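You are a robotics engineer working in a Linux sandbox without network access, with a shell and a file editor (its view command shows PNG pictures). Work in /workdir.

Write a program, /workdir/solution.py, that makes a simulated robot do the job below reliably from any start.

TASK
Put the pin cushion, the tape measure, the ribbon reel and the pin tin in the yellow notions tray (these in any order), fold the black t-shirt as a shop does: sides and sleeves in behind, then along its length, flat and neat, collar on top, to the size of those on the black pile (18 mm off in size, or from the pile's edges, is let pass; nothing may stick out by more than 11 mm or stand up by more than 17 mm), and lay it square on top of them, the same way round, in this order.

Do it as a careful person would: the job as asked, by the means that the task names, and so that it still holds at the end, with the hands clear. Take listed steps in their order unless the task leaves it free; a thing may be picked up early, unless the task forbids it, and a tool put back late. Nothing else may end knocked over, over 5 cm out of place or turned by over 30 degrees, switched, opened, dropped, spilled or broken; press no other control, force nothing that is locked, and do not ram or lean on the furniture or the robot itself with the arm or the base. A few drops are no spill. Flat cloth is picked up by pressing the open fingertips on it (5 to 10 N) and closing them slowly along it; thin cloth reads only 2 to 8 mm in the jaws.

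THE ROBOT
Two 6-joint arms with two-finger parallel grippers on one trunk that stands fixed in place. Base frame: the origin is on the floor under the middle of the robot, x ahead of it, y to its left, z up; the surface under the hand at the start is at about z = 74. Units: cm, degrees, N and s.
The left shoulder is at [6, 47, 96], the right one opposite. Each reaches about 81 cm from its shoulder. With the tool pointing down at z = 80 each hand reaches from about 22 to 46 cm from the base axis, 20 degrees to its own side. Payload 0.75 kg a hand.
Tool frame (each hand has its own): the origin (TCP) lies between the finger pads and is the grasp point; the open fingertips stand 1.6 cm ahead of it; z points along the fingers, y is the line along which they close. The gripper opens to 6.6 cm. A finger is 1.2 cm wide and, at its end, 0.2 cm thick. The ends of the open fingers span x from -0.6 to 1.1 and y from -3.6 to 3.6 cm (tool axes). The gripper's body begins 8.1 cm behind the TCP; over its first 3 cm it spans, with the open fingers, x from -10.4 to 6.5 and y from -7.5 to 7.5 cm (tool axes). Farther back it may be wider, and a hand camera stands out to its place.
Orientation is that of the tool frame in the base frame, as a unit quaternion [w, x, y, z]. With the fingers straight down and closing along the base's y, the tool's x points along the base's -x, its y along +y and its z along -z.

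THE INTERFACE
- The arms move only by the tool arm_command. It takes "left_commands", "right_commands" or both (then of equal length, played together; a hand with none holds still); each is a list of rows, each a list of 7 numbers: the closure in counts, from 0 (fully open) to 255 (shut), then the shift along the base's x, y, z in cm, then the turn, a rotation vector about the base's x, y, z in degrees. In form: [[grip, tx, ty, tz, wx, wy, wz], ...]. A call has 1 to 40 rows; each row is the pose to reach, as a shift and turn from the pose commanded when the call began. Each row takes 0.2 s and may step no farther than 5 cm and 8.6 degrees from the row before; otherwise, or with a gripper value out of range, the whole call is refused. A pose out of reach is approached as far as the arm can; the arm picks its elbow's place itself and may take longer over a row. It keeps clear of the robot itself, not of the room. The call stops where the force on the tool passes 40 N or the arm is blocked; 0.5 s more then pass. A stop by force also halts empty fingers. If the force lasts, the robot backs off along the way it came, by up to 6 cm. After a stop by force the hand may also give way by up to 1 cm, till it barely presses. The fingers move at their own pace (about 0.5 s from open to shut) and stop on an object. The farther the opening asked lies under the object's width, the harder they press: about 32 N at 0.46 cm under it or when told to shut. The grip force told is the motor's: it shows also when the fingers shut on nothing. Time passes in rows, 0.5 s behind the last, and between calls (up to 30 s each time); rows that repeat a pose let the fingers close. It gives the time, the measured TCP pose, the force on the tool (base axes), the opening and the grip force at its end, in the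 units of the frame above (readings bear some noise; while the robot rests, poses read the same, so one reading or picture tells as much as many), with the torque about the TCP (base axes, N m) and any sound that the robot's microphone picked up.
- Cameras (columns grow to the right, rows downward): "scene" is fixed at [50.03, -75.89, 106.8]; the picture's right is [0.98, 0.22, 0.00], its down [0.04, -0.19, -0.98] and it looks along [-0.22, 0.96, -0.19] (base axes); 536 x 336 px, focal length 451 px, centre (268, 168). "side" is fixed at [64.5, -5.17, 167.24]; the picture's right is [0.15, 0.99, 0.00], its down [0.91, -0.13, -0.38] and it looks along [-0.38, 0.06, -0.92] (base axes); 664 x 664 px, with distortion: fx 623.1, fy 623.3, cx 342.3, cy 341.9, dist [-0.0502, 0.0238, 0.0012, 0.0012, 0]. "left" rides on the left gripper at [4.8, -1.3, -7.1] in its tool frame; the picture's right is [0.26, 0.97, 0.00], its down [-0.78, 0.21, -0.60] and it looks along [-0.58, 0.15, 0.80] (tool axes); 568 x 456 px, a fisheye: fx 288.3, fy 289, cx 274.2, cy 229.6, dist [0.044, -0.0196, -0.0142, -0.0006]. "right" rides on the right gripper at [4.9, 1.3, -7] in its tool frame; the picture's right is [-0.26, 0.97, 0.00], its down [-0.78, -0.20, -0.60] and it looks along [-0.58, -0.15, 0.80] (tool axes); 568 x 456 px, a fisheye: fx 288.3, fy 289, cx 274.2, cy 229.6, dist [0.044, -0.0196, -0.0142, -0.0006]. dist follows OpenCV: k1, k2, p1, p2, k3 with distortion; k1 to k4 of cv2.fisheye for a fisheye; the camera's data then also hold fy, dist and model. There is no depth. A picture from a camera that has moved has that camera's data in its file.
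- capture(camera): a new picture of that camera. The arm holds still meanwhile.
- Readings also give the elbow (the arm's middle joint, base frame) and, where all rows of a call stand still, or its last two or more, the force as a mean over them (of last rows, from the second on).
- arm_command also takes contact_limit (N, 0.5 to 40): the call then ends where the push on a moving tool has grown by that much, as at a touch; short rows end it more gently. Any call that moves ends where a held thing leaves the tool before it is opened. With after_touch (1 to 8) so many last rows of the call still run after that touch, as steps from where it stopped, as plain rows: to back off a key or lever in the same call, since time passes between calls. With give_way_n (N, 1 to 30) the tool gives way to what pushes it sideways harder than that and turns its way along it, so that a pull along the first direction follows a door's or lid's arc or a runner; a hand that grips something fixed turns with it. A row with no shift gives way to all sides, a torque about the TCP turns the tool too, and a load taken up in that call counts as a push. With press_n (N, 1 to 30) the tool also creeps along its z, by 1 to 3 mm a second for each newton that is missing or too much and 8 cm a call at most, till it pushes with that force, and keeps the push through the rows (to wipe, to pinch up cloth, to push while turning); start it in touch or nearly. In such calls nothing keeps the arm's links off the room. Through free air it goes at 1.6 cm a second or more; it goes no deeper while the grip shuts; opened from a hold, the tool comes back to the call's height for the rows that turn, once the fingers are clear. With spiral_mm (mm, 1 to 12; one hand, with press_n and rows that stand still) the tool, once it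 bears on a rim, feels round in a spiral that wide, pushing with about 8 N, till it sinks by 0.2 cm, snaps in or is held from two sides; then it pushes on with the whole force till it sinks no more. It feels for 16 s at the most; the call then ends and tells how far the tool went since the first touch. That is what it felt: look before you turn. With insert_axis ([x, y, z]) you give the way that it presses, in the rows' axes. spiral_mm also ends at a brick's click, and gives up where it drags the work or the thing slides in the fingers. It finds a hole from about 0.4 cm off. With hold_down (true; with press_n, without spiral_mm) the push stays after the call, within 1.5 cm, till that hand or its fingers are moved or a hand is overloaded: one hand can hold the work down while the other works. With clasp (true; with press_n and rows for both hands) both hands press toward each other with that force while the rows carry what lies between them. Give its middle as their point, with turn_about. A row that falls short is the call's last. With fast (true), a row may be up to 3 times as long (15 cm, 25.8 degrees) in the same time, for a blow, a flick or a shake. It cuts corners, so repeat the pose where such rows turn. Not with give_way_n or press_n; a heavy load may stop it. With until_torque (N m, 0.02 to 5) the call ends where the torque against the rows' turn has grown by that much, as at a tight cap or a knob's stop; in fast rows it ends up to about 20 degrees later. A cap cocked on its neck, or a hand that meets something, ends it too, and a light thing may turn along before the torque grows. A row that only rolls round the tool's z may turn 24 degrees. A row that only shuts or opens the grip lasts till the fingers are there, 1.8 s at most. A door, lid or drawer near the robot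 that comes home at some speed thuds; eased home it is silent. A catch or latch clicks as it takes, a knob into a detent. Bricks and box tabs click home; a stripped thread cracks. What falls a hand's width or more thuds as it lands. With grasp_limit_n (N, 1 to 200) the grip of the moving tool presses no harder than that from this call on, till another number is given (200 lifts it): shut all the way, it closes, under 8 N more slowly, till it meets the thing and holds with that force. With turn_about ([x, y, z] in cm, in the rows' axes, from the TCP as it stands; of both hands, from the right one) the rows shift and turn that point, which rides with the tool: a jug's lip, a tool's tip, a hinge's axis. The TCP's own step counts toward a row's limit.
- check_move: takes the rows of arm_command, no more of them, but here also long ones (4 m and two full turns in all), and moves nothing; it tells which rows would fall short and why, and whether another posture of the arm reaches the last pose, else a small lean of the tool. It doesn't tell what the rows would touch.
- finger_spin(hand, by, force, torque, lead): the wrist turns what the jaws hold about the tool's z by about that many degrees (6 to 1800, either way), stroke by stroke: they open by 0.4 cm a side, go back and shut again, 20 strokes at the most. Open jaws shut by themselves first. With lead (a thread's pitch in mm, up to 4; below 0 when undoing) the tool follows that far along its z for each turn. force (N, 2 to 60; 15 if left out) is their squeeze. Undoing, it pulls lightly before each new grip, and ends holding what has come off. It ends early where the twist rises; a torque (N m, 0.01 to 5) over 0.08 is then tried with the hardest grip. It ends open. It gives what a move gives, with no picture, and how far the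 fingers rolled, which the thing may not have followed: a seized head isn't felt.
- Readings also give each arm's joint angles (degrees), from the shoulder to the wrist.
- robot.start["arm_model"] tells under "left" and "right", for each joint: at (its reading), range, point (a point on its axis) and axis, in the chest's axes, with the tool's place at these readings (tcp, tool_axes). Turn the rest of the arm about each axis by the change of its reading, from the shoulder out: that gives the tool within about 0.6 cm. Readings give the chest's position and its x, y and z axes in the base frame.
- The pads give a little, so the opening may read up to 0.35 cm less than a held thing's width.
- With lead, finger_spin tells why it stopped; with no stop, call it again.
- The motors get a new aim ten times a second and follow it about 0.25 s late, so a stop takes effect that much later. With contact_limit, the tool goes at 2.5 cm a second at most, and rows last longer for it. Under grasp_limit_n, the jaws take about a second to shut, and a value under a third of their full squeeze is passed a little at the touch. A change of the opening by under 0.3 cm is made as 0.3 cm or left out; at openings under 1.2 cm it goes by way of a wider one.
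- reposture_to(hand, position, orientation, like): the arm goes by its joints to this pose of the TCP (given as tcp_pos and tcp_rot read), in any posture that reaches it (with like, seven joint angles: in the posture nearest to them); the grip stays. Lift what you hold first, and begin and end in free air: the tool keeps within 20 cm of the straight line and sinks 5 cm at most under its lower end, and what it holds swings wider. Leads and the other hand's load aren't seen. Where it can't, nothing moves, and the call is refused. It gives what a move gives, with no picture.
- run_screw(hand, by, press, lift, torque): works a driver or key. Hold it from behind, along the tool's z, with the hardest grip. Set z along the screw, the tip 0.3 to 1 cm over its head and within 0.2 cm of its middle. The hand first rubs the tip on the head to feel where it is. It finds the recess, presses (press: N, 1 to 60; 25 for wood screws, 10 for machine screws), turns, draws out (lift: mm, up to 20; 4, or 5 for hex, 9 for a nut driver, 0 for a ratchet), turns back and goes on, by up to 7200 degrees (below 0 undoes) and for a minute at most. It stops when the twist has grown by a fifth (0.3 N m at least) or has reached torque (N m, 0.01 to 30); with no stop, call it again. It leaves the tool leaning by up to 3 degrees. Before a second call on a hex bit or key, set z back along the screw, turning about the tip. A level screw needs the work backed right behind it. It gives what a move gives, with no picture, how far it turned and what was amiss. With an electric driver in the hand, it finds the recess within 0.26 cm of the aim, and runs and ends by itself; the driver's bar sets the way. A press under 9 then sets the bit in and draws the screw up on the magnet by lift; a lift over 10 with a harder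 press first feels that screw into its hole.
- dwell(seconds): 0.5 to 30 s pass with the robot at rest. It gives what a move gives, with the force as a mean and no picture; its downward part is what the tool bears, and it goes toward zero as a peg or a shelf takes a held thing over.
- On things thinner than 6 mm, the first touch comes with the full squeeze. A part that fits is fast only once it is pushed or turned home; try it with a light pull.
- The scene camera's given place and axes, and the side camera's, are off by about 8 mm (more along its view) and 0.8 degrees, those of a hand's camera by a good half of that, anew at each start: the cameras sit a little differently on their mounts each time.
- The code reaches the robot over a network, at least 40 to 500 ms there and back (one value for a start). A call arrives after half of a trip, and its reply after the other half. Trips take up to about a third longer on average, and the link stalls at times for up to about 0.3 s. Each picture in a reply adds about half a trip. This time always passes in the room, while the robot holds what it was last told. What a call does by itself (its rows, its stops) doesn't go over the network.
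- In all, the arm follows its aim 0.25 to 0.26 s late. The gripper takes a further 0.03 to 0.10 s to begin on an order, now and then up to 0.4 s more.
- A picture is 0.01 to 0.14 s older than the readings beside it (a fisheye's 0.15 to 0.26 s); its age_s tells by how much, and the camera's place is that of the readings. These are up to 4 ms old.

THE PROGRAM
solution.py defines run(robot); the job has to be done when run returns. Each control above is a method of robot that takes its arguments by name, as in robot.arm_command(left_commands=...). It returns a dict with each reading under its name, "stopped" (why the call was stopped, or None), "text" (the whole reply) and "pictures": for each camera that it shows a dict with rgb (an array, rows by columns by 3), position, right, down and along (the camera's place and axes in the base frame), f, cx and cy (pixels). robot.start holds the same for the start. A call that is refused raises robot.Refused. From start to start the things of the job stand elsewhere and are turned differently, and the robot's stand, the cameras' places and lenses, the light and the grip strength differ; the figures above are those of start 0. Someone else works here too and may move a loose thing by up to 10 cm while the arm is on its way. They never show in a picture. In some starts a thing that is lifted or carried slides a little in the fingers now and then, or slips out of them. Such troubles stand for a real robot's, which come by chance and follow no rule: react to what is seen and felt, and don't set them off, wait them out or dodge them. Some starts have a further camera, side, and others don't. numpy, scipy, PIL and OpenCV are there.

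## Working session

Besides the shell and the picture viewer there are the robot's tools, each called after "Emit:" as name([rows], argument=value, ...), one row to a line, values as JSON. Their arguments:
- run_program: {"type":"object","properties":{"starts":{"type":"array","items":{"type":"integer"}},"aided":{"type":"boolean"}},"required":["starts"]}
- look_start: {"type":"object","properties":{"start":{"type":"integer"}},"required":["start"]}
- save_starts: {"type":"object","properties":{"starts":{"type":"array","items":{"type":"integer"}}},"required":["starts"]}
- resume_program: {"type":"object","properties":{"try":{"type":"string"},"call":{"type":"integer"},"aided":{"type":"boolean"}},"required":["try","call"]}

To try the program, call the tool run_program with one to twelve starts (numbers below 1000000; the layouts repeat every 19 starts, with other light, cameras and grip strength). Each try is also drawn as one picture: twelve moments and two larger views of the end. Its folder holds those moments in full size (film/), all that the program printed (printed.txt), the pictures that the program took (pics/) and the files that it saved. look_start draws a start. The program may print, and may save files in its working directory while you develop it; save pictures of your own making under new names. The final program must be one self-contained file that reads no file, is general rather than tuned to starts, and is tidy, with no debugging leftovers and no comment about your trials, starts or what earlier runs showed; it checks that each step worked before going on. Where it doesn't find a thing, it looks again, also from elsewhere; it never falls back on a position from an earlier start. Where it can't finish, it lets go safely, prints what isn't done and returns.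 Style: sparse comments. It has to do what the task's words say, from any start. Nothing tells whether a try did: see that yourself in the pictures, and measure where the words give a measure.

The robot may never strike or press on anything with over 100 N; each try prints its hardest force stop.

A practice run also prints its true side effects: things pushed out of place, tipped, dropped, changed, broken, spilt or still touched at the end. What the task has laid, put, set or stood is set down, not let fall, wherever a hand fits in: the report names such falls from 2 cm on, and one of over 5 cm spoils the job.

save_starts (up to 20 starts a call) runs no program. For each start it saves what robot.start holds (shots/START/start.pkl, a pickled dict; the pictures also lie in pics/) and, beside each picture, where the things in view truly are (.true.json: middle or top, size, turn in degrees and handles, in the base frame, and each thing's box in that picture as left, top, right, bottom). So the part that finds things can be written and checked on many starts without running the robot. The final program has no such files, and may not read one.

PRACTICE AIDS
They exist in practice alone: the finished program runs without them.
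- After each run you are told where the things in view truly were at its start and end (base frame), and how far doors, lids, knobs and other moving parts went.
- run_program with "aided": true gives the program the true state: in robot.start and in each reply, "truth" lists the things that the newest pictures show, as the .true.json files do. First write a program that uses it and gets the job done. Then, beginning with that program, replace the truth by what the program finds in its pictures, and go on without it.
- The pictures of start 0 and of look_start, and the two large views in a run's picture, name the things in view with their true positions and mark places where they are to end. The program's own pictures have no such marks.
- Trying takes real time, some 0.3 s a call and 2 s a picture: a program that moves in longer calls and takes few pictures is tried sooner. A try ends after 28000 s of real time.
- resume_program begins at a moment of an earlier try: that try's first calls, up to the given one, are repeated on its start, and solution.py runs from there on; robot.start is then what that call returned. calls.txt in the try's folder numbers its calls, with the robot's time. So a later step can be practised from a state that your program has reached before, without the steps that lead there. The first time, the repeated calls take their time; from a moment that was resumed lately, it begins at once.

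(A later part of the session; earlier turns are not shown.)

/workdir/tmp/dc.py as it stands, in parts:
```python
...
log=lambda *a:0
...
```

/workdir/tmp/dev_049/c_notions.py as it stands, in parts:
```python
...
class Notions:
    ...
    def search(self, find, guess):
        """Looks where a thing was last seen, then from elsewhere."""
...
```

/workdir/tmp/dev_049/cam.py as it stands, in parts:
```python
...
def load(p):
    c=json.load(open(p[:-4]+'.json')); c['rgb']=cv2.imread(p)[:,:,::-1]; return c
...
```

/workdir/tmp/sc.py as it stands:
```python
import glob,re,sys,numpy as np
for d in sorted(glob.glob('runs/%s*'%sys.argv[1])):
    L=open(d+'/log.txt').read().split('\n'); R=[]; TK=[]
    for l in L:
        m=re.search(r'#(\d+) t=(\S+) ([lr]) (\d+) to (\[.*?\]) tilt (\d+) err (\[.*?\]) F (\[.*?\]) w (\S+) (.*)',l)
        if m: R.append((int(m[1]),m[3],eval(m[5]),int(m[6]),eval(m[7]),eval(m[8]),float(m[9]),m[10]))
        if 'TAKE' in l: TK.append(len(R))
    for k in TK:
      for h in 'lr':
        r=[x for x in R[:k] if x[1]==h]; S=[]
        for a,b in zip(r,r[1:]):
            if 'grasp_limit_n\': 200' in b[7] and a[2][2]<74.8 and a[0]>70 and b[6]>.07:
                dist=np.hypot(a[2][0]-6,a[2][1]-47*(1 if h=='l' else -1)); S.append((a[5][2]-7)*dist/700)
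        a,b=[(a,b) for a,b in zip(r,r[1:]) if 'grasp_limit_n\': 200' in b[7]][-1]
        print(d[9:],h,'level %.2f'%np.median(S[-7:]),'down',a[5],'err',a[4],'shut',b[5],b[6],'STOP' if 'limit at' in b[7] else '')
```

```bash
cd /workdir; awk '/#22[0-9] /,/SLIP/' runs/049_start2015/log.txt | sed -e 's/(the readings are from after the stop); the commanded pose is now the measured one//' | grep -v TEXT | cut -c1-210 | sed -n 1,75p; python tmp/sc.py 049
```

```text
[3166] #220 pic right {'own_corners': [[58.9, 4.1, 75.4], [58.6, -3.5, 75.8], [65.7, 1.8, 74.9], [61.5, 1.5, 74.9]], 'neck': [54.4, -0.2, 74.2], 'lies_open': 0.28, 'top_z': 78.7}
[3166] PILE [38.9, -8.43, 3.78] [22.43, 20.14] [39.66, -19.23, 74.51, 93.11, 6.6] [[40.9, -8.4, 5.0], [40.6, -8.3, 6.0], [40.0, -8.4, 4.0]]
[3169] #221 t=403.2 l 7 to [33.0, 14.0, 112.0] tilt 0 err [-0.1, 0.0, -0.7] F [-2, 4, -2] w 6.6   
[3169] #221 t=403.2 r 7 to [33.0, -14.0, 112.0] tilt 0 err [0.0, 0.0, -0.1] F [4, 4, 3] w 6.58   
[3171] #222 pic left {'own_corners': [[58.9, 4.1, 75.4], [58.6, -3.5, 75.8], [65.7, 1.8, 74.9], [61.5, 1.5, 74.9]], 'neck': [54.4, -0.2, 74.2], 'lies_open': 0.28, 'top_z': 78.7}
[3173] #223 pic right {'own_corners': [[58.9, 4.1, 75.4], [58.6, -3.5, 75.8], [65.7, 1.8, 74.9], [61.5, 1.5, 74.9]], 'neck': [54.4, -0.2, 74.2], 'lies_open': 0.28, 'top_z': 78.7}
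[3173] BUNDLE [66.49, 0.13] 0.28 26.72 20.93 10.83
[3175] #224 pic side {'own_corners': [[58.9, 4.1, 75.4], [58.6, -3.5, 75.8], [65.7, 1.8, 74.9], [61.5, 1.5, 74.9]], 'neck': [54.4, -0.2, 74.2], 'lies_open': 0.28, 'top_z': 78.7}
[3180] #225 t=407.1 l 15 to [57.6, 7.7, 75.5] tilt 35 err [0.2, -0.1, 0.9] F [-4, 2, 8] w 6.55   
[3180] #225 t=407.1 r 15 to [57.7, -8.5, 75.5] tilt 35 err [0.0, -0.0, 0.7] F [-10, -8, 14] w 6.55   
[3194] #226 t=408.3 l 7 to [57.9, 5.8, 74.3] tilt 35 err [0.2, 1.8, 1.2] F [5, -2, 4] w 3.16 {'grasp_limit_n': 200} stopped in row 3 (left hand): the force on the tool passed its limit at 40 N  NOTOK
[3194] #226 t=408.3 r 7 to [58.0, -6.6, 74.3] tilt 35 err [0.2, -1.7, 1.1] F [4, 2, 4] w 3.21 {'grasp_limit_n': 200} stopped in row 3 (left hand): the force on the tool passed its limit at 40 N  NOTOK
[3210] #227 t=409.4 l 3 to [58.1, 7.5, 82.5] tilt 35 err [-0.2, -0.0, -0.7] F [1, -1, -2] w 6.56   
[3210] #227 t=409.4 r 3 to [58.2, -8.2, 82.3] tilt 35 err [-0.4, -0.4, -0.6] F [1, 1, -2] w 6.6   
[3210] TAKE missed [6.56, 6.6]
[3211] #228 t=410.6 l 3 to [58.1, 7.5, 89.5] tilt 35 err [-0.1, 0.0, -0.7] F [0, -1, -2] w 6.56   
[3211] #228 t=410.6 r 3 to [58.2, -8.2, 89.3] tilt 35 err [-0.4, -0.3, -0.6] F [1, 0, -2] w 6.6   
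[3214] #229 t=413.4 l 11 to [33.0, 14.0, 112.0] tilt 0 err [-0.0, 0.3, 0.5] F [0, 0, -2] w 6.56   
[3214] #229 t=413.4 r 11 to [33.0, -14.0, 112.0] tilt 0 err [0.1, -0.2, 0.3] F [0, 0, -2] w 6.6   
[3217] #230 pic left {'own_corners': [[59.0, 4.2, 75.3], [58.6, -3.5, 75.8], [65.7, 1.8, 74.9], [61.5, 1.5, 74.9]], 'neck': [54.4, -0.2, 74.2], 'lies_open': 0.28, 'top_z': 78.7}
[3218] #231 pic right {'own_corners': [[59.0, 4.2, 75.3], [58.6, -3.5, 75.8], [65.7, 1.8, 74.9], [61.5, 1.5, 74.9]], 'neck': [54.4, -0.2, 74.2], 'lies_open': 0.28, 'top_z': 78.7}
[3218] BUNDLE [66.48, 0.14] 0.2 26.72 20.92 10.56
[3220] #232 pic side {'own_corners': [[59.0, 4.2, 75.3], [58.6, -3.5, 75.8], [65.7, 1.8, 74.9], [61.5, 1.5, 74.9]], 'neck': [54.4, -0.2, 74.2], 'lies_open': 0.28, 'top_z': 78.7}
[3226] #233 t=417.3 l 15 to [57.6, 7.4, 75.7] tilt 35 err [-0.2, 0.1, 0.7] F [-7, 4, 7] w 6.55   
[3226] #233 t=417.3 r 15 to [57.7, -8.5, 75.7] tilt 35 err [0.1, 0.1, 0.5] F [-9, -5, 9] w 6.58   
[3227] #234 t=418.0 l 1 to [57.6, 7.4, 75.3] tilt 35 err [0.0, 0.0, 1.1] F [-8, 6, 11] w 6.53   
[3228] #235 t=418.8 r 1 to [57.7, -8.5, 75.3] tilt 35 err [0.2, 0.1, 1.0] F [-9, -6, 9] w 6.57   
[3257] #236 t=420.8 l 7 to [57.9, 5.5, 74.0] tilt 35 err [0.3, 0.3, 0.9] F [-5, 2, 3] w 0.61 {'grasp_limit_n': 200}  
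[3257] #236 t=420.8 r 7 to [57.9, -6.6, 74.0] tilt 35 err [0.4, -0.1, 0.5] F [-5, -4, 2] w 0.39 {'grasp_limit_n': 200}  
[3257] TAKE missed [0.61, 0.39]
[3285] #237 t=422.6 l 4 to [57.9, 5.5, 81.0] tilt 35 err [-0.3, 0.1, -0.1] F [0, 0, -2] w 6.36   
[3285] #237 t=422.6 r 4 to [57.9, -6.6, 81.0] tilt 35 err [0.2, 0.1, 0.1] F [4, 2, -2] w 6.38   
[3294] #238 t=425.5 l 12 to [33.0, 14.0, 112.0] tilt 0 err [-0.2, 0.3, 0.5] F [1, 0, -1] w 6.36   
[3294] #238 t=425.5 r 12 to [33.0, -14.0, 112.0] tilt 0 err [0.2, -0.1, 0.4] F [1, 2, 1] w 6.38   
[3296] #239 pic left {'own_corners': [[59.1, 3.8, 74.9], [58.7, -3.3, 75.8], [65.8, 1.8, 75.0], [61.5, 1.4, 75.1]], 'neck': [54.3, -0.5, 74.2], 'lies_open': 0.28, 'top_z': 78.8}
[3298] #240 pic right {'own_corners': [[59.1, 3.8, 74.9], [58.7, -3.3, 75.8], [65.8, 1.8, 75.0], [61.5, 1.4, 75.1]], 'neck': [54.3, -0.5, 74.2], 'lies_open': 0.28, 'top_z': 78.8}
[3298] BUNDLE [66.9, 0.07] 0.01 26.4 20.78 10.67
[3300] #241 pic side {'own_corners': [[59.1, 3.8, 74.9], [58.7, -3.3, 75.8], [65.8, 1.8, 75.0], [61.5, 1.4, 75.1]], 'neck': [54.3, -0.5, 74.2], 'lies_open': 0.28, 'top_z': 78.8}
[3307] #242 t=429.4 l 15 to [58.1, 6.8, 75.2] tilt 35 err [0.2, 0.0, 1.2] F [-8, 6, 10] w 6.34   
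[3307] #242 t=429.4 r 15 to [58.1, -7.6, 75.2] tilt 35 err [0.2, 0.0, 1.0] F [-4, -2, 5] w 6.36   
[3308] #243 t=430.2 r 1 to [58.1, -7.6, 74.8] tilt 35 err [0.5, 0.1, 1.4] F [-3, -2, 4] w 6.34   
[3309] #244 t=431.0 r 1 to [58.1, -7.6, 74.4] tilt 35 err [0.7, 0.2, 1.9] F [-8, -7, 13] w 6.34   
[3315] #245 t=431.8 l 7 to [58.5, 4.9, 74.0] tilt 35 err [-0.3, 2.0, 1.9] F [-2, 0, -1] w 4.22 {'grasp_limit_n': 200} stopped in row 2 (right hand): the force on the tool passed its limit at 40 N  NOTOK
[3315] #245 t=431.8 r 7 to [58.5, -5.7, 73.2] tilt 35 err [0.3, -1.9, 2.8] F [-1, -1, 6] w 5.29 {'grasp_limit_n': 200} stopped in row 2 (right hand): the force on the tool passed its limit at 40 N  NOTOK
[3324] #246 t=433.0 l 3 to [58.2, 6.8, 82.9] tilt 36 err [0.2, -0.1, -0.1] F [2, -1, -1] w 6.6   
[3324] #246 t=433.0 r 3 to [58.8, -7.6, 83.0] tilt 36 err [-0.3, 0.1, -0.4] F [2, 0, -3] w 6.59   
[3324] TAKE missed [6.6, 6.59]
[3326] #247 t=434.1 l 3 to [58.2, 6.8, 89.9] tilt 36 err [0.0, -0.1, -0.1] F [1, -1, -1] w 6.6   
[3326] #247 t=434.1 r 3 to [58.8, -7.6, 90.0] tilt 36 err [-0.3, 0.0, -0.7] F [1, 0, -2] w 6.59   
[3329] #248 t=436.9 l 11 to [33.0, 14.0, 112.0] tilt 0 err [0.2, 0.2, 0.3] F [2, 0, -2] w 6.6   
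[3329] #248 t=436.9 r 11 to [33.0, -14.0, 112.0] tilt 0 err [0.2, -0.0, 0.3] F [0, 0, -2] w 6.59   
[3332] #249 pic left {'own_corners': [[59.1, 3.8, 74.9], [58.7, -3.3, 75.8], [65.8, 1.8, 75.0], [61.5, 1.4, 75.1]], 'neck': [54.3, -0.5, 74.2], 'lies_open': 0.28, 'top_z': 78.8}
[3333] #250 pic right {'own_corners': [[59.1, 3.8, 74.9], [58.7, -3.3, 75.8], [65.8, 1.8, 75.0], [61.5, 1.4, 75.1]], 'neck': [54.3, -0.5, 74.2], 'lies_open': 0.28, 'top_z': 78.8}
[3333] BUNDLE [66.6, 0.13] -0.08 26.42 20.86 10.73
[3335] #251 pic side {'own_corners': [[59.1, 3.8, 74.9], [58.7, -3.3, 75.8], [65.8, 1.8, 75.0], [61.5, 1.4, 75.1]], 'neck': [54.3, -0.5, 74.2], 'lies_open': 0.28, 'top_z': 78.8}
[3341] #252 t=440.9 l 15 to [57.8, 6.8, 75.5] tilt 35 err [0.3, 0.1, 0.9] F [-5, 3, 4] w 6.58   
[3341] #252 t=440.9 r 15 to [57.8, -7.6, 75.5] tilt 35 err [0.2, -0.2, 0.7] F [-5, -4, 5] w 6.58   
[3342] #253 t=441.6 l 1 to [57.8, 6.8, 75.1] tilt 35 err [0.5, 0.0, 1.3] F [-8, 6, 12] w 6.56   
[3342] #253 t=441.6 r 1 to [57.8, -7.6, 75.1] tilt 35 err [0.4, -0.1, 1.2] F [-10, -6, 11] w 6.56   
[3371] #254 t=444.1 l 7 to [58.2, 4.9, 73.9] tilt 35 err [0.8, 0.3, 1.2] F [-4, 5, 6] w 0.65 {'grasp_limit_n': 200}  
[3371] #254 t=444.1 r 7 to [58.2, -5.7, 73.9] tilt 35 err [0.6, -0.2, 0.8] F [-4, -3, 4] w 0.37 {'grasp_limit_n': 200}  
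[3371] TAKE missed [0.65, 0.37]
[3394] #255 t=445.9 l 4 to [58.2, 4.9, 80.9] tilt 35 err [0.0, 0.1, -0.2] F [1, -1, -2] w 6.38   
[3394] #255 t=445.9 r 4 to [58.2, -5.7, 80.9] tilt 35 err [0.3, -0.2, -0.1] F [3, 3, -1] w 6.37   
[3394] SLIP the folded shirt could not be taken up
start2015 l level 0.00 down [-4, 2, 8] err [0.2, -0.1, 0.9] shut [5, -2, 4] 3.16 STOP
start2015 r level 0.00 down [-10, -8, 14] err [0.0, -0.0, 0.7] shut [4, 2, 4] 3.21 STOP
start2015 l level 0.00 down [-8, 6, 11] err [0.0, 0.0, 1.1] shut [-5, 2, 3] 0.61 
start2015 r level 0.00 down [-9, -6, 9] err [0.2, 0.1, 1.0] shut [-5, -4, 2] 0.39 
start2015 l level 0.00 down [-8, 6, 10] err [0.2, 0.0, 1.2] shut [-2, 0, -1] 4.22 STOP
start2015 r level 0.06 down [-8, -7, 13] err [0.7, 0.2, 1.9] shut [-1, -1, 6] 5.29 STOP
start2015 l level 0.00 down [-8, 6, 12] err [0.5, 0.0, 1.3] shut [-4, 5, 6] 0.65 
start2015 r level 0.06 down [-10, -6, 11] err [0.4, -0.1, 1.2] shut [-4, -3, 4] 0.37 
start2016 l level 0.08 down [-11, 8, 13] err [-0.0, 0.1, 0.7] shut [-6, 4, 5] 0.73 
start2016 r level 0.08 down [-9, -7, 11] err [0.2, 0.1, 0.8] shut [-6, -3, 6] 0.73 
start2018 l level 0.00 down [-11, 9, 13] err [0.1, 0.1, 1.1] shut [-4, 4, 5] 0.75 
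start2018 r level 0.18 down [-10, -7, 11] err [0.2, -0.1, 0.6] shut [-5, -4, 5] 0.63 
start2020 l level 0.11 down [-9, 5, 10] err [0.1, 0.2, 0.8] shut [-2, 1, 5] 0.44 
start2020 r level 0.06 down [-13, -10, 13] err [0.1, -0.1, 0.9] shut [-5, -4, 5] 0.76 
start2024 l level 0.00 down [-8, 5, 11] err [-0.0, 0.0, 0.8] shut [-4, 4, 5] 0.77 
start2024 r level 0.08 down [-10, -7, 10] err [0.4, -0.0, 1.1] shut [-5, -4, 4] 0.7 
start2025 l level 0.00 down [-9, 6, 9] err [0.3, -0.0, 1.2] shut [-5, 4, 6] 0.8 
start2025 r level 0.45 down [-9, -8, 9] err [0.5, 0.1, 1.1] shut [-5, -4, 7] 0.74 
start2026 l level 0.08 down [-11, 7, 13] err [-0.0, 0.3, 0.9] shut [-5, 3, 7] 0.77 
start2026 r level 0.08 down [-11, -7, 11] err [0.2, -0.1, 0.8] shut [-5, -4, 6] 0.62 
start2029 l level 0.15 down [-11, 9, 13] err [0.1, 0.2, 1.2] shut [-5, 2, 5] 0.48 
start2029 r level 0.19 down [-10, -8, 13] err [0.2, -0.0, 1.0] shut [-4, -4, 7] 0.72 
start2030 l level 0.41 down [-6, 4, 8] err [0.2, 0.1, 0.5] shut [-4, 2, 4] 0.65 
start2030 r level 0.00 down [-4, -4, 9] err [0.4, 0.1, 1.5] shut [-7, -6, 15] 0.59 
start2031 l level 0.25 down [-14, 10, 14] err [0.2, 0.2, 0.9] shut [-5, 3, 5] 0.4 
start2031 r level 0.13 down [-8, -4, 8] err [0.5, 0.1, 0.7] shut [-5, -3, 6] 0.5 
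start2031 l level 0.25 down [-11, 6, 11] err [0.3, 0.0, 1.1] shut [-4, 4, 3] 0.42 
start2031 r level 0.13 down [-9, -7, 9] err [0.6, 0.0, 0.9] shut [-5, -4, 6] 0.63 
start2031 l level 0.25 down [-12, 9, 14] err [0.3, 0.1, 1.1] shut [-4, 4, 5] 0.5 
start2031 r level 0.13 down [-13, -11, 16] err [0.6, 0.1, 1.0] shut [-6, -5, 8] 0.63 
```

```bash
cd /workdir; B="48 84 -18 18" H=330 C=5 python tmp/h.py 049_start2015:190-262 049_start2031:380-480; ls runs/049_start2015/pics | sed -n 60,110p | tr '\n' ' '
```

```text
099_left.png 103_left.json 103_left.png 104_right.json 104_right.png 105_side.json 105_side.png 109_right.json 109_right.png 115_left.json 115_left.png 116_side.json 116_side.png 121_right.json 121_right.png 122_side.json 122_side.png 130_left.json 130_left.png 131_right.json 131_right.png 132_side.json 132_side.png 142_left.json 142_left.png 143_right.json 143_right.png 144_side.json 144_side.png 154_left.json 154_left.png 155_right.json 155_right.png 156_side.json 156_side.png 160_left.json 160_left.png 161_right.json 161_right.png 168_left.json 168_left.png 169_right.json 169_right.png 176_left.json 176_left.png 177_right.json 177_right.png 183_left.json 183_left.png 184_right.json 184_right.png 
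```

View /workdir/tmp/a.png

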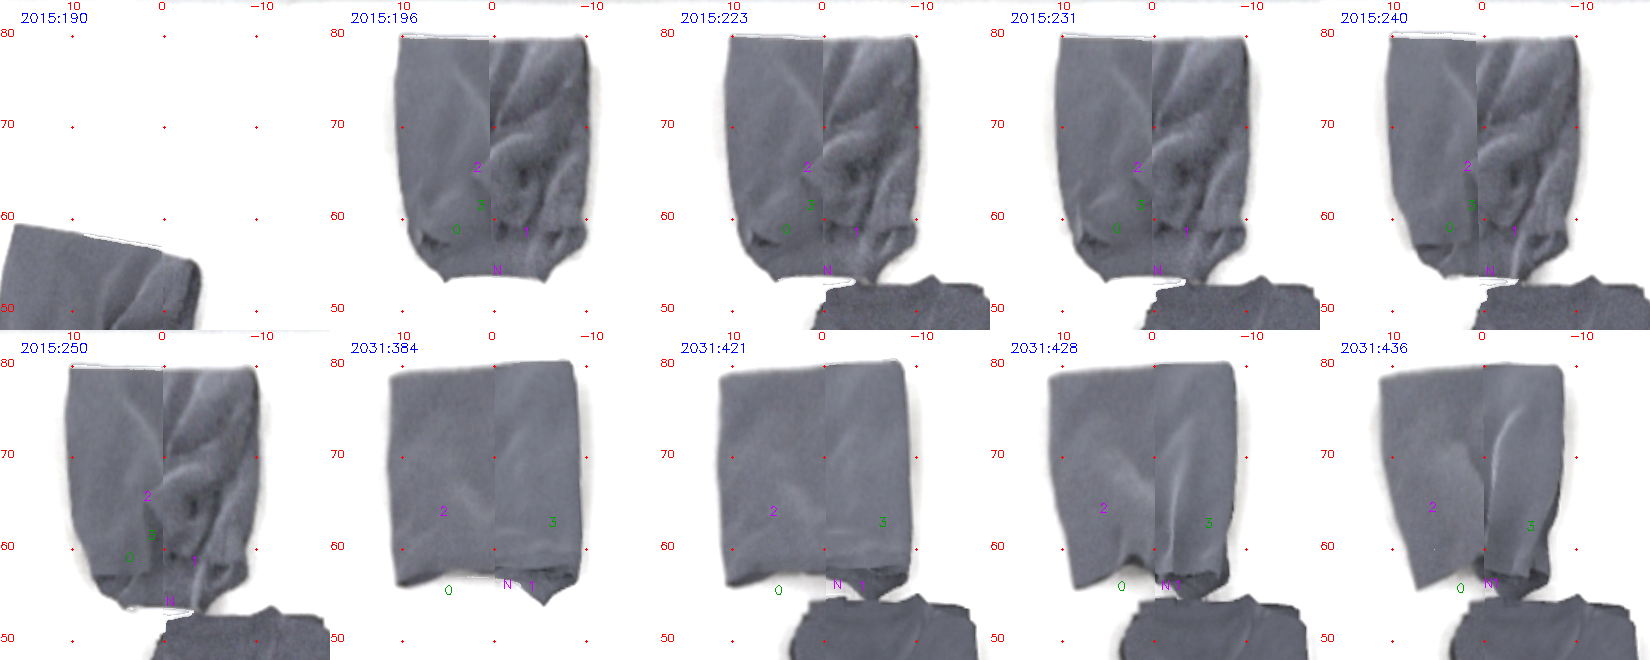

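```bash
cd /workdir; awk '/STRIP/,/#197 /' runs/049_start2015/log.txt | sed -e 's/(the readings are from after the stop); the commanded pose is now the measured one//' | grep -v TEXT | cut -c1-220; cat > tmp/bh.py <<'E'
import glob,re,sys,numpy as np
for d in sum([sorted(glob.glob('runs/%s*'%a)) for a in sys.argv[1:]],[]):
    L=open(d+'/log.txt').read().split('\n'); out=[]
    for i,l in enumerate(L):
        m=re.search(r'BUNDLE (\[.*?\]) (\S+) (\S+) (\S+)',l)
        if m:
            t=[x for x in L[max(0,i-3):i+2] if 'own_corners' in x]
            if not t: continue
            t=eval(t[-1][t[-1].index('{'):]); n=np.array(t['neck'][:2]); c=np.array(eval(m[1])); a=np.radians(float(m[2])); u=np.array([np.cos(a),np.sin(a)]); u*=np.sign((n-c)@u)
            out.append('L%.1f hem %.1f %.1f z%.1f'%(float(m[3]),*[(np.array(q[:2])-n)@u for q in t['own_corners'][:2]],t['top_z']-74))
    print(d[5:],' | '.join(out[:4]))
E
python tmp/bh.py 048 049
```

```text
[1955] STRIP [52.65, -0.07] 2.6 49.39 20.16 {'left': -24.7, 'right': -24.26} [[9.8, 10.0, 10.1, 10.0, 10.2, 10.4, 10.3, 10.2, 10.0, 9.9, 9.8], [9.4, 9.9, 10.0, 10.1, 10.5, 10.7, 10.8, 10.0, 10.1, 9.9, 9.8]]
[1957] #170 pic side {'own_corners': [[31.2, -3.5, 75.5], [30.5, 2.6, 75.5], [65.5, -1.3, 75.0], [69.5, -1.0, 75.0]], 'neck': [76.6, 1.3, 74.2], 'lies_open': 0.53, 'top_z': 78.1}
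[1972] #171 t=283.1 l 15 to [28.2, 6.7, 74.3] tilt 23 err [0.0, -0.2, 0.6] F [-2, 3, 10] w 2.77   
[1972] #171 t=283.1 r 15 to [29.4, -9.0, 74.3] tilt 23 err [0.3, -0.2, 0.4] F [0, -1, 5] w 2.76   
[2001] #172 t=284.7 l 5 to [28.9, 6.7, 74.3] tilt 23 err [-0.1, -0.4, 0.6] F [-2, 3, 7] w 0.17 {'grasp_limit_n': 200}  
[2001] #172 t=284.7 r 5 to [30.1, -9.0, 74.3] tilt 23 err [-0.0, -0.1, 0.4] F [-2, -4, 5] w 0.18 {'grasp_limit_n': 200}  
[2001] TOUCH left 46.33 0.0 0.23
[2001] TOUCH right 44.99 0.0 -0.27
[2099] #173 t=289.5 l 21 to [50.3, 7.7, 88.0] tilt 23 err [-0.1, 0.0, 0.0] F [-4, 3, 0] w 0.17   
[2099] #173 t=289.5 r 21 to [51.0, -8.0, 88.0] tilt 23 err [0.1, -0.2, 0.2] F [-5, -3, 0] w 0.19   
[2102] #174 pic left {'own_corners': [[50.8, -3.6, 84.6], [53.2, 5.6, 85.1], [50.5, -2.1, 75.0], [54.5, -1.7, 75.0]], 'neck': [61.5, 0.9, 74.2], 'lies_open': 0.3, 'top_z': 88.8}
[2107] #175 pic right {'own_corners': [[50.8, -3.6, 84.6], [53.2, 5.5, 85.1], [50.5, -2.1, 75.0], [54.5, -1.7, 75.0]], 'neck': [61.5, 0.9, 74.2], 'lies_open': 0.3, 'top_z': 88.8}
[2107] COLLAR end 38.68 37.68 -9.6 10.0 [61.63, 0.54]
[2170] #176 t=292.5 l 10 to [61.0, 8.4, 75.8] tilt 33 err [-0.2, -0.2, 0.2] F [-2, 0, 2] w 0.17   
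[2170] #176 t=292.5 r 10 to [61.7, -7.3, 75.8] tilt 38 err [0.1, -0.1, 0.2] F [2, 1, 1] w 0.18   
[2219] #177 t=294.5 l 6 to [64.5, 8.6, 82.8] tilt 41 err [0.1, -0.1, -0.1] F [0, -1, -1] w 2.37   
[2219] #177 t=294.5 r 6 to [65.2, -7.2, 82.8] tilt 48 err [-0.0, -0.1, -0.2] F [6, 2, -2] w 2.38   
[2225] #178 t=298.1 l 15 to [33.0, 14.0, 112.0] tilt 0 err [0.0, 0.1, 0.6] F [-1, 2, -2] w 6.57   
[2225] #178 t=298.1 r 15 to [33.0, -14.0, 112.0] tilt 0 err [0.2, -0.3, 0.5] F [-3, -4, -4] w 6.58   
[2227] #179 pic left {'own_corners': [[60.6, -2.4, 75.8], [61.2, 7.5, 74.8], [54.3, -1.7, 75.0], [58.3, -1.1, 74.9]], 'neck': [65.0, 1.7, 74.2], 'lies_open': 0.28, 'top_z': 78.1}
[2229] #180 pic right {'own_corners': [[60.6, -2.4, 75.8], [61.2, 7.5, 74.8], [54.3, -1.7, 75.0], [58.3, -1.1, 74.9]], 'neck': [65.0, 1.7, 74.2], 'lies_open': 0.28, 'top_z': 78.1}
[2229] BUNDLE [53.02, -0.35] 6.86 25.62 21.08 11.01
[2232] #181 pic side {'own_corners': [[60.6, -2.4, 75.8], [61.2, 7.5, 74.8], [54.3, -1.7, 75.0], [58.3, -1.1, 74.9]], 'neck': [65.0, 1.7, 74.2], 'lies_open': 0.28, 'top_z': 78.1}
[2257] #182 t=302.3 l 28 to [51.2, 8.7, 79.9] tilt 24 err [9.0, 1.0, -4.4] F [-4, 2, 1] w 4.97  stopped in row 17 (right hand): the force on the tool passed its limit at 40 N  NOTOK
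[2257] #182 t=302.3 r 28 to [53.4, -9.6, 79.9] tilt 23 err [9.2, 0.9, -4.3] F [0, -1, 4] w 4.96  stopped in row 17 (right hand): the force on the tool passed its limit at 40 N  NOTOK
[2380] #183 t=306.6 r 19 to [34.0, -32.0, 104.0] tilt 0 err [-0.2, -0.0, -0.3] F [2, 2, 1] w 6.58   
[2461] #184 t=309.1 l 9 to [53.0, -0.4, 74.9] tilt 27 err [-0.0, -0.2, 0.5] F [-4, 5, 8] w 6.35   
[2519] #185 t=311.1 l 7 to [44.0, 7.0, 79.0] tilt 27 err [-0.2, 0.2, -0.7] F [1, 0, -2] w 6.35   
[2625] #186 t=315.2 l 15 to [44.0, 7.0, 74.8] tilt 0 err [0.4, -0.1, 0.5] F [-1, 2, 14] w 6.55   
[2889] #187 t=323.0 l 35 to [44.0, 7.0, 82.0] tilt 0 err [-0.1, 0.2, -0.7] F [1, 0, -1] w 6.6   
[2893] #188 t=325.8 l 11 to [33.0, 14.0, 112.0] tilt 0 err [-0.0, 0.1, -0.1] F [0, 0, -1] w 6.6   
[2893] #188 t=325.8 r 11 to [33.0, -14.0, 112.0] tilt 0 err [-0.0, 0.1, -0.3] F [-3, -4, -3] w 6.58   
[2896] #189 pic left {'own_corners': [[38.4, 12.7, 75.3], [37.1, 5.4, 76.0], [45.0, 9.8, 74.9], [40.7, 10.1, 74.6]], 'neck': [33.4, 9.6, 74.2], 'lies_open': 0.28, 'top_z': 78.8}
[2897] #190 pic right {'own_corners': [[38.4, 12.7, 75.3], [37.1, 5.4, 76.0], [45.0, 9.8, 74.9], [40.7, 10.1, 74.6]], 'neck': [33.4, 9.6, 74.2], 'lies_open': 0.28, 'top_z': 78.8}
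[2897] BUNDLE [45.13, 8.22] -11.0 26.24 21.16 10.99
[2899] #191 pic side {'own_corners': [[38.4, 12.7, 75.3], [37.1, 5.4, 76.0], [45.0, 9.8, 74.9], [40.7, 10.1, 74.6]], 'neck': [33.4, 9.6, 74.2], 'lies_open': 0.28, 'top_z': 78.8}
[2917] #192 t=329.5 l 13 to [41.7, 16.7, 74.9] tilt 20 err [0.1, -0.3, 0.2] F [-4, 3, 12] w 2.01   
[2917] #192 t=329.5 r 13 to [38.8, 1.6, 74.9] tilt 32 err [0.4, 0.1, 0.3] F [-2, -4, 4] w 1.98   
[3018] #193 t=333.7 l 18 to [62.0, 7.7, 80.9] tilt 28 err [-0.2, -0.1, -0.9] F [0, -1, -2] w 2.01   
[3018] #193 t=333.7 r 18 to [62.0, -7.7, 80.9] tilt 32 err [0.1, -0.2, -0.5] F [2, 2, -3] w 1.99   
[3023] #194 t=336.9 l 13 to [33.0, 14.0, 112.0] tilt 0 err [-0.2, 0.0, -0.4] F [-1, -1, -1] w 6.6   
[3023] #194 t=336.9 r 13 to [33.0, -14.0, 112.0] tilt 0 err [0.1, -0.2, 0.2] F [-1, 0, -3] w 6.58   
[3025] #195 pic left {'own_corners': [[58.9, 4.1, 75.4], [58.6, -3.5, 75.8], [65.7, 1.8, 74.9], [61.5, 1.5, 74.9]], 'neck': [54.4, -0.2, 74.2], 'lies_open': 0.28, 'top_z': 78.7}
[3027] #196 pic right {'own_corners': [[58.9, 4.1, 75.4], [58.6, -3.5, 75.8], [65.7, 1.8, 74.9], [61.5, 1.5, 74.9]], 'neck': [54.4, -0.2, 74.2], 'lies_open': 0.28, 'top_z': 78.7}
[3027] BUNDLE [66.45, 0.12] -0.11 26.73 20.93 10.72
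[3029] #197 pic side {'own_corners': [[58.9, 4.1, 75.4], [58.6, -3.5, 75.8], [65.7, 1.8, 74.9], [61.5, 1.5, 74.9]], 'neck': [54.4, -0.2, 74.2], 'lies_open': 0.28, 'top_z': 78.7}
048_start2014 L25.4 hem -3.6 -3.2 z4.8 | L25.8 hem -3.7 -3.3 z4.3 | L24.6 hem -3.5 -3.3 z4.2 | L24.6 hem -3.5 -3.3 z4.2
048_start2016 L24.4 hem -0.7 -0.5 z4.0 | L25.3 hem -0.7 -1.2 z3.6 | L26.1 hem -0.9 -1.2 z3.6 | L25.7 hem -0.9 -1.1 z3.6
048_start2017 L24.9 hem -3.6 -3.8 z4.1 | L25.1 hem -3.4 -4.1 z3.8 | L26.4 hem -3.4 -4.2 z3.8 | L26.2 hem -3.4 -4.2 z3.8
048_start2019 L25.1 hem -2.2 -3.3 z4.6 | L25.7 hem -2.3 -3.4 z3.9 | L26.4 hem -2.4 -3.6 z3.9 | L26.4 hem -2.4 -3.6 z3.9
048_start2021 L25.0 hem -0.2 0.3 z4.8 | L25.0 hem -0.2 -0.2 z4.3 | L25.8 hem -0.2 -0.4 z4.3 | L25.8 hem -0.2 -0.3 z4.3
048_start2023 L24.9 hem -3.2 -1.0 z4.7 | L22.5 hem -2.0 3.8 z4.5 | L24.6 hem -1.0 -0.9 z3.5 | L25.7 hem -0.8 -1.1 z3.3
048_start2025 
048_start2027 
048_start2028 
048_start2030 
048_start2031 L25.2 hem -2.5 -2.7 z4.6 | L25.7 hem -2.5 -3.0 z4.6 | L26.7 hem -2.6 -3.0 z4.6 | L27.0 hem -2.6 -3.0 z4.6
048_start2032 L25.2 hem -3.6 -1.8 z3.8 | L25.8 hem -3.4 -2.2 z3.6 | L26.4 hem -3.5 -2.4 z3.6 | L26.4 hem -3.6 -2.5 z3.6
049_start2015 L25.6 hem -4.9 -3.1 z4.1 | L26.2 hem -4.3 -4.4 z4.8 | L26.7 hem -4.5 -4.2 z4.7 | L26.7 hem -4.5 -4.2 z4.7
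049_start2016 L24.3 hem -2.3 -3.0 z4.6 | L25.2 hem -2.3 -3.2 z4.4 | L26.5 hem -2.3 -3.3 z4.4 | L26.4 hem -2.3 -3.3 z4.4
049_start2018 L23.8 hem -2.2 -0.5 z4.3 | L25.4 hem -2.4 -1.9 z4.8 | L26.3 hem -2.4 -1.8 z4.9 | L26.1 hem -2.4 -1.8 z4.9
049_start2020 L24.4 hem -2.2 -0.9 z4.0 | L25.8 hem -1.9 -1.2 z3.7 | L26.4 hem -2.0 -1.2 z3.6 | L25.5 hem -2.1 -1.1 z3.6
049_start2022 
049_start2024 L24.5 hem -1.3 0.2 z3.9 | L26.1 hem -1.6 -0.5 z3.5 | L26.4 hem -1.7 -0.6 z3.7 | L25.5 hem -1.7 -0.5 z3.7
049_start2025 L24.0 hem -2.0 -1.7 z4.4 | L25.4 hem -2.1 -1.8 z3.7 | L26.1 hem -2.1 -1.6 z3.8 | L25.8 hem -2.1 -1.6 z3.8
049_start2026 L24.4 hem -2.7 -0.8 z3.8 | L25.2 hem -2.6 -0.8 z3.5 | L25.5 hem -2.6 -1.0 z3.4 | L25.8 hem -2.6 -1.0 z3.4
049_start2028 L24.5 hem -1.7 -1.0 z3.8 | L25.2 hem -1.7 -0.9 z4.0 | L26.1 hem -1.8 -1.1 z4.0
049_start2029 L24.3 hem -4.2 -2.6 z4.6 | L26.2 hem -4.1 -3.1 z4.1 | L26.4 hem -4.0 -3.7 z4.0 | L26.1 hem -4.0 -3.5 z4.0
049_start2030 L24.9 hem -2.8 -1.2 z4.5 | L24.7 hem -2.6 -1.8 z3.8 | L25.9 hem -2.8 -1.9 z4.7 | L25.8 hem -2.9 -1.8 z4.7
049_start2031 L24.1 hem 1.0 0.9 z4.5 | L25.5 hem 1.0 0.6 z4.3 | L26.8 hem 0.5 0.3 z3.9 | L25.2 hem 0.5 0.3 z3.9
```

```bash
cd /workdir; B="22 82 -20 24" H=420 C=5 python tmp/h.py 049_start2015:150-197
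```

```text
(no output)
```

View /workdir/tmp/a.png

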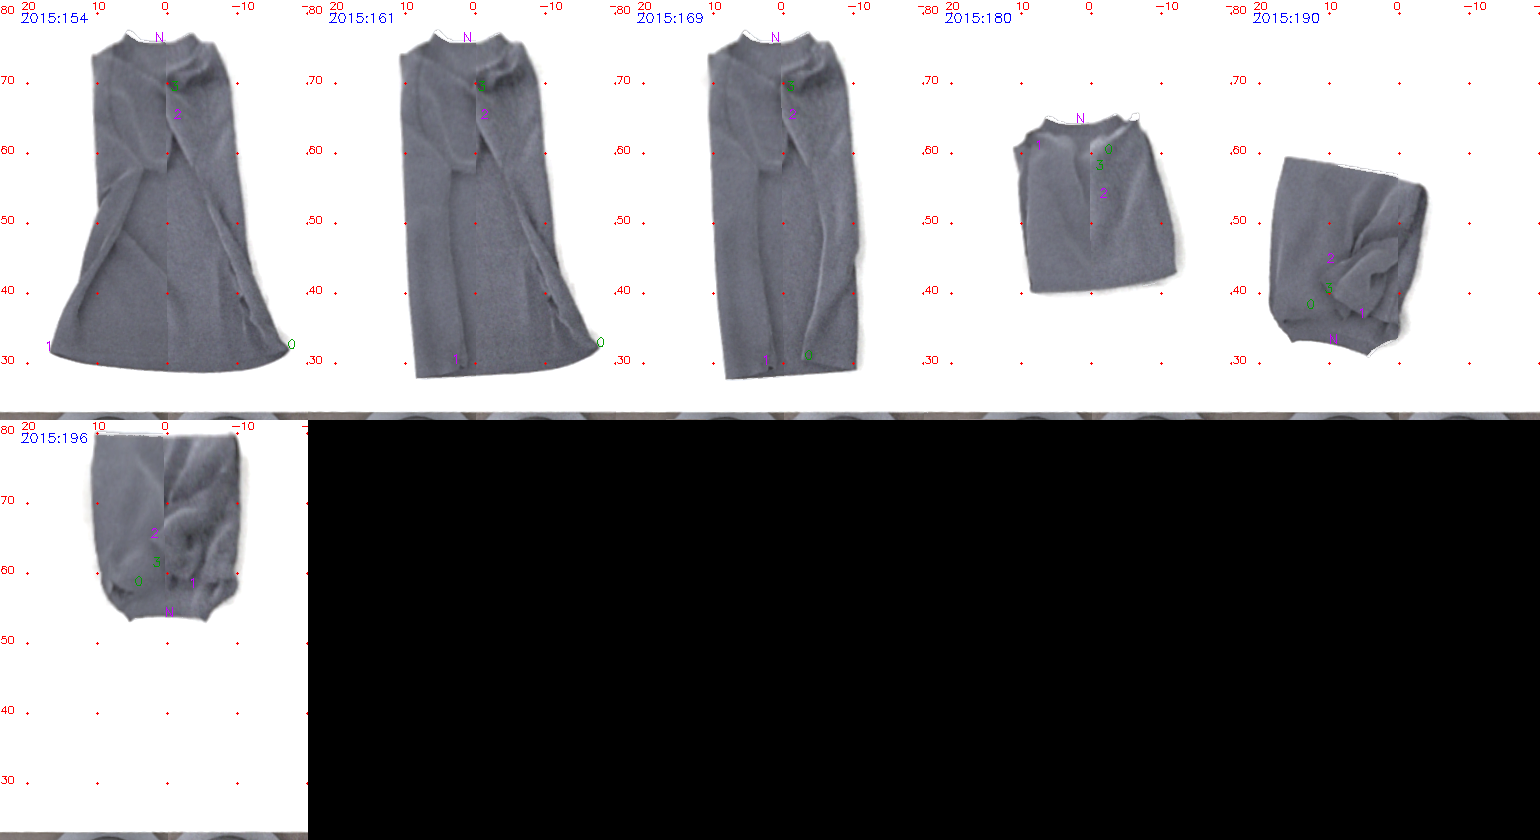

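```bash
cd /workdir; cat > tmp/dr.py <<'E'
import glob,re,sys,numpy as np
for d in sum([sorted(glob.glob('runs/%s*'%a)) for a in sys.argv[1:]],[]):
    L=open(d+'/log.txt').read().split('\n')
    for i,l in enumerate(L):
        m=re.search(r'COLLAR end (\S+) (\S+) (\S+) (\S+) (\[.*\])',l)
        if m:
            T=lambda x:eval(x[x.index('{'):])
            a=T(L[i-1]); j=next(k for k in range(i,len(L)) if 'BUNDLE' in L[k] or 'STEP' in L[k]); 
            if 'BUNDLE' not in L[j]: continue
            b=T(L[j-1]); B=re.search(r'BUNDLE (\[.*?\]) (\S+) (\S+) (\S+)',L[j]); c=eval(B[1]); s=T([x for x in L[:i] if 'pic side' in x][-1])
            to=[eval(re.search(r'to (\[.*?\])',x)[1]) for x in L[i+1:i+3]]; hx=(to[0][0]+to[1][0])/2
            st=re.search(r'STRIP (\[.*?\]) (\S+) (\S+)',[x for x in L[:i] if 'STRIP' in x][-1])
            print(d[5:],'neck0 %.1f look %.1f seen %.1f  end %.1f drag %.1f | hands %.1f fold %.1f top %.1f len %.1f  hands-top %.1f | hem corners-hands %.1f %.1f  yaw %.1f>%.1f'%(s['neck'][0],a['neck'][0],eval(m[5])[0],b['neck'][0],b['neck'][0]-a['neck'][0],hx,c[0]-float(B[3])/2,c[0]+float(B[3])/2,float(B[3]),hx-c[0]-float(B[3])/2,b['own_corners'][0][0]-hx,b['own_corners'][1][0]-hx,float(st[2]),float(B[2])))
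E
python tmp/dr.py 048 049
```

```text
048_start2014 neck0 75.0 look 61.3 seen 62.1  end 63.5 drag 2.2 | hands 60.9 fold 39.0 top 64.4 len 25.4  hands-top -3.5 | hem corners-hands -0.9 -0.8  yaw 1.2>1.9
048_start2016 neck0 74.0 look 60.2 seen 60.7  end 62.7 drag 2.5 | hands 59.5 fold 38.9 top 63.2 len 24.4  hands-top -3.8 | hem corners-hands 2.2 3.5  yaw -6.8>-8.7
048_start2017 neck0 74.4 look 61.2 seen 62.1  end 63.1 drag 1.9 | hands 60.8 fold 39.4 top 64.3 len 24.9  hands-top -3.4 | hem corners-hands -1.2 -1.6  yaw 2.9>1.5
048_start2019 neck0 78.0 look 59.6 seen 60.6  end 61.9 drag 2.3 | hands 59.4 fold 37.7 top 62.9 len 25.1  hands-top -3.5 | hem corners-hands 0.9 -1.1  yaw 5.1>4.0
048_start2021 neck0 75.4 look 58.7 seen 60.8  end 60.7 drag 2.0 | hands 59.5 fold 39.2 top 64.2 len 25.0  hands-top -4.7 | hem corners-hands 1.0 1.2  yaw 1.2>2.9
048_start2023 neck0 74.0 look 60.4 seen 61.8  end 62.3 drag 1.9 | hands 60.5 fold 39.4 top 64.3 len 24.9  hands-top -3.7 | hem corners-hands -1.3 0.5  yaw 0.3>3.9
048_start2023 neck0 74.3 look 59.9 seen 61.8  end 62.2 drag 2.3 | hands 60.5 fold 39.8 top 64.4 len 24.6  hands-top -3.9 | hem corners-hands 1.0 0.5  yaw 1.6>6.3
048_start2031 neck0 77.1 look 59.8 seen 62.3  end 62.4 drag 2.6 | hands 61.0 fold 40.3 top 65.5 len 25.2  hands-top -4.5 | hem corners-hands -1.0 -1.4  yaw 3.3>1.2
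048_start2032 neck0 74.2 look 60.2 seen 61.5  end 62.8 drag 2.6 | hands 60.2 fold 39.4 top 64.6 len 25.2  hands-top -4.4 | hem corners-hands -1.0 0.8  yaw -1.6>-0.1
049_start2015 neck0 76.6 look 61.5 seen 61.6  end 65.0 drag 3.5 | hands 61.4 fold 40.2 top 65.8 len 25.6  hands-top -4.5 | hem corners-hands -0.8 -0.1  yaw 2.6>6.9
049_start2016 neck0 75.0 look 61.4 seen 62.0  end 63.6 drag 2.2 | hands 61.7 fold 39.9 top 64.3 len 24.3  hands-top -2.6 | hem corners-hands -0.3 -1.3  yaw 2.2>2.1
049_start2018 neck0 77.4 look 62.0 seen 63.3  end 64.3 drag 2.3 | hands 63.0 fold 42.3 top 66.1 len 23.8  hands-top -3.0 | hem corners-hands -0.5 0.5  yaw 5.4>10.3
049_start2020 neck0 74.8 look 60.1 seen 61.3  end 62.4 drag 2.3 | hands 61.0 fold 39.5 top 63.8 len 24.4  hands-top -2.8 | hem corners-hands -0.9 0.6  yaw -0.1>-1.4
049_start2024 neck0 78.2 look 60.6 seen 61.8  end 62.9 drag 2.3 | hands 61.5 fold 39.6 top 64.1 len 24.5  hands-top -2.6 | hem corners-hands 0.1 1.5  yaw -0.3>1.1
049_start2025 neck0 78.3 look 60.8 seen 61.2  end 62.3 drag 1.5 | hands 60.9 fold 38.8 top 62.8 len 24.0  hands-top -1.9 | hem corners-hands -0.6 -0.3  yaw 3.8>-0.1
049_start2026 neck0 75.1 look 61.1 seen 61.8  end 63.8 drag 2.7 | hands 61.5 fold 40.7 top 65.2 len 24.4  hands-top -3.7 | hem corners-hands -0.3 1.2  yaw 0.9>3.3
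049_start2028 neck0 78.5 look 60.7 seen 61.5  end 62.8 drag 2.1 | hands 61.2 fold 39.6 top 64.1 len 24.5  hands-top -2.9 | hem corners-hands 0.1 0.3  yaw 3.0>4.5
049_start2029 neck0 77.9 look 60.5 seen 62.4  end 62.7 drag 2.2 | hands 62.0 fold 40.2 top 64.5 len 24.3  hands-top -2.4 | hem corners-hands -3.3 -2.5  yaw 0.7>4.1
049_start2030 neck0 83.0 look 60.8 seen 61.8  end 63.1 drag 2.3 | hands 61.5 fold 39.5 top 64.5 len 24.9  hands-top -3.0 | hem corners-hands -1.2 0.4  yaw 0.9>-0.3
049_start2031 neck0 74.4 look 56.5 seen 61.8  end 58.5 drag 2.0 | hands 61.7 fold 40.3 top 64.4 len 24.1  hands-top -2.7 | hem corners-hands -2.1 -2.3  yaw 0.8>0.7
```

```bash
cd /workdir; python tmp/top.py 049; python - <<'E'
import pickle,json,glob
def recs(f):
    out=[]
    with open(f,'rb') as fh:
        while True:
            try: out.append(pickle.load(fh))
            except EOFError: return out
R=recs('runs/049_start2016/shots.pkl')
for t in R[-1][4]: print(t)
E
ls runs/049_start2016; cat runs/049_start2016/printed.txt
```

```text
start2016 313 corners [[-11.5, 9.7], [-12.8, -10.3], [9.2, -11.9], [10.3, 7.5]] hem [[7.9, 1.1], [7.6, -7.2]] neck [10.1 -0.8] mean [-2.  -0.8] top 83.3
start2018 319 corners [[-10.9, -8.5], [9.0, -9.0], [9.1, 10.2], [-12.8, 10.3]] hem [[7.7, 2.1], [7.6, -3.3]] neck [ 9.4 -0.3] mean [-2.6  0.9] top 83.4
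start2020 244 corners [[-11.4, -11.0], [10.0, -11.6], [10.2, 9.3], [-12.0, 9.4]] hem [[9.1, 2.8], [10.2, -5.6]] neck [ 9.8 -2.4] mean [-1.7 -1. ] top 83.1
start2024 276 corners [[-13.2, 9.3], [-11.1, -11.6], [9.5, -11.5], [9.4, 9.5]] hem [[8.8, 3.3], [10.7, -5.2]] neck [10.   0.4] mean [-1.8 -0.7] top 83.2
start2025 291 corners [[-11.2, 8.0], [-10.7, -11.7], [10.4, -10.8], [9.7, 8.8]] hem [[8.6, 1.8], [9.0, -4.5]] neck [ 9.7 -1.2] mean [-1.5 -1.2] top 83.3
start2026 436 corners [[-11.6, 10.8], [-12.0, -10.4], [10.9, -10.6], [10.3, 8.7]] hem [[8.6, 2.0], [10.1, -5.7]] neck [10.2 -0.8] mean [-1.8 -0.6] top 83.2
start2029 285 corners [[-12.3, 9.8], [-11.3, -11.1], [9.4, -10.9], [9.8, 9.8]] hem [[7.3, 2.3], [7.0, -10.1]] neck [10.1  0.7] mean [-2.2 -0.7] top 83.3
start2030 351 corners [[-12.6, 7.3], [-12.5, -11.9], [10.4, -10.5], [8.0, 7.8]] hem [[7.6, 1.1], [9.3, -4.8]] neck [ 9.2 -3.6] mean [-2.5 -2.6] top 83.6
start2031 454 corners [[-10.1, 9.4], [-11.3, -10.8], [10.9, -11.4], [11.9, 9.5]] hem [[10.8, 4.1], [9.7, -5.9]] neck [ 9.6 -2. ] mean [-0.4 -1.6] top 84.8
{'name': 'pin cushion', 'centre': [60.8, 16.2, 76.0], 'size': [4.6, 4.6, 3.2], 'yaw': -100.0, 'tilt': 0, 'foot_top_z': [74.4, 77.6]}
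{'name': 'yellow notions tray', 'top': [59.4, 20.8, 74.4], 'size': [16.0, 16.0], 'yaw': 57.0}
{'name': 'tape measure', 'centre': [65.0, 21.8, 75.4], 'size': [5.4, 5.0, 2.0], 'yaw': -48.0, 'tilt': 0, 'foot_top_z': [74.4, 76.4]}
{'name': 'ribbon reel', 'centre': [55.6, 19.4, 75.5], 'size': [4.8, 4.8, 2.2], 'yaw': -111.0, 'tilt': 0, 'foot_top_z': [74.4, 76.6]}
{'name': 'pin tin', 'centre': [59.1, 25.4, 75.4], 'size': [5.0, 3.5, 2.0], 'yaw': -127.0, 'tilt': 0, 'foot_top_z': [74.4, 76.4]}
{'name': 'black t-shirt', 'centre': [39.9, -56.0, 81.3], 'corners': [[29.1, -46.7, 81.2], [30.3, -66.8, 80.1], [52.5, -65.0, 80.2], [51.2, -46.3, 80.4]], 'top_z': 83.2, 'own_corners': [[49.5, -53.0, 81.6], [50.3, -61.2, 81.7], [42.7, -52.8, 82.1], [41.3, -58.9, 80.7]], 'lies_open': 0.27, 'neck': [51.9, -54.5, 80.4]}
{'name': 'folded black t-shirt', 'centre': [41.7, -54.8, 79.2], 'size': [21.5, 24.4, 2.1], 'yaw': -83.0, 'tilt': 0, 'foot_top_z': [78.1, 80.2]}
{'name': 'folded black t-shirt', 'centre': [42.2, -54.3, 77.1], 'size': [21.5, 24.4, 2.1], 'yaw': -83.0, 'tilt': 0, 'foot_top_z': [75.9, 78.3]}
{'name': 'folded black t-shirt', 'centre': [42.3, -54.4, 75.0], 'size': [21.5, 24.4, 2.1], 'yaw': -84.0, 'tilt': 0, 'foot_top_z': [73.8, 76.2]}
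{'name': 'notions tray', 'centre': [59.4, 20.8, 75.5], 'size': [17.0, 17.0, 3.0], 'yaw': -123.0, 'tilt': 0, 'foot_top_z': [74.0, 77.0]}
calib.pkl
calls.txt
film
film.png
log.txt
moves.pkl
pics
printed.txt
shots.pkl
solution.py
state.pkl
```

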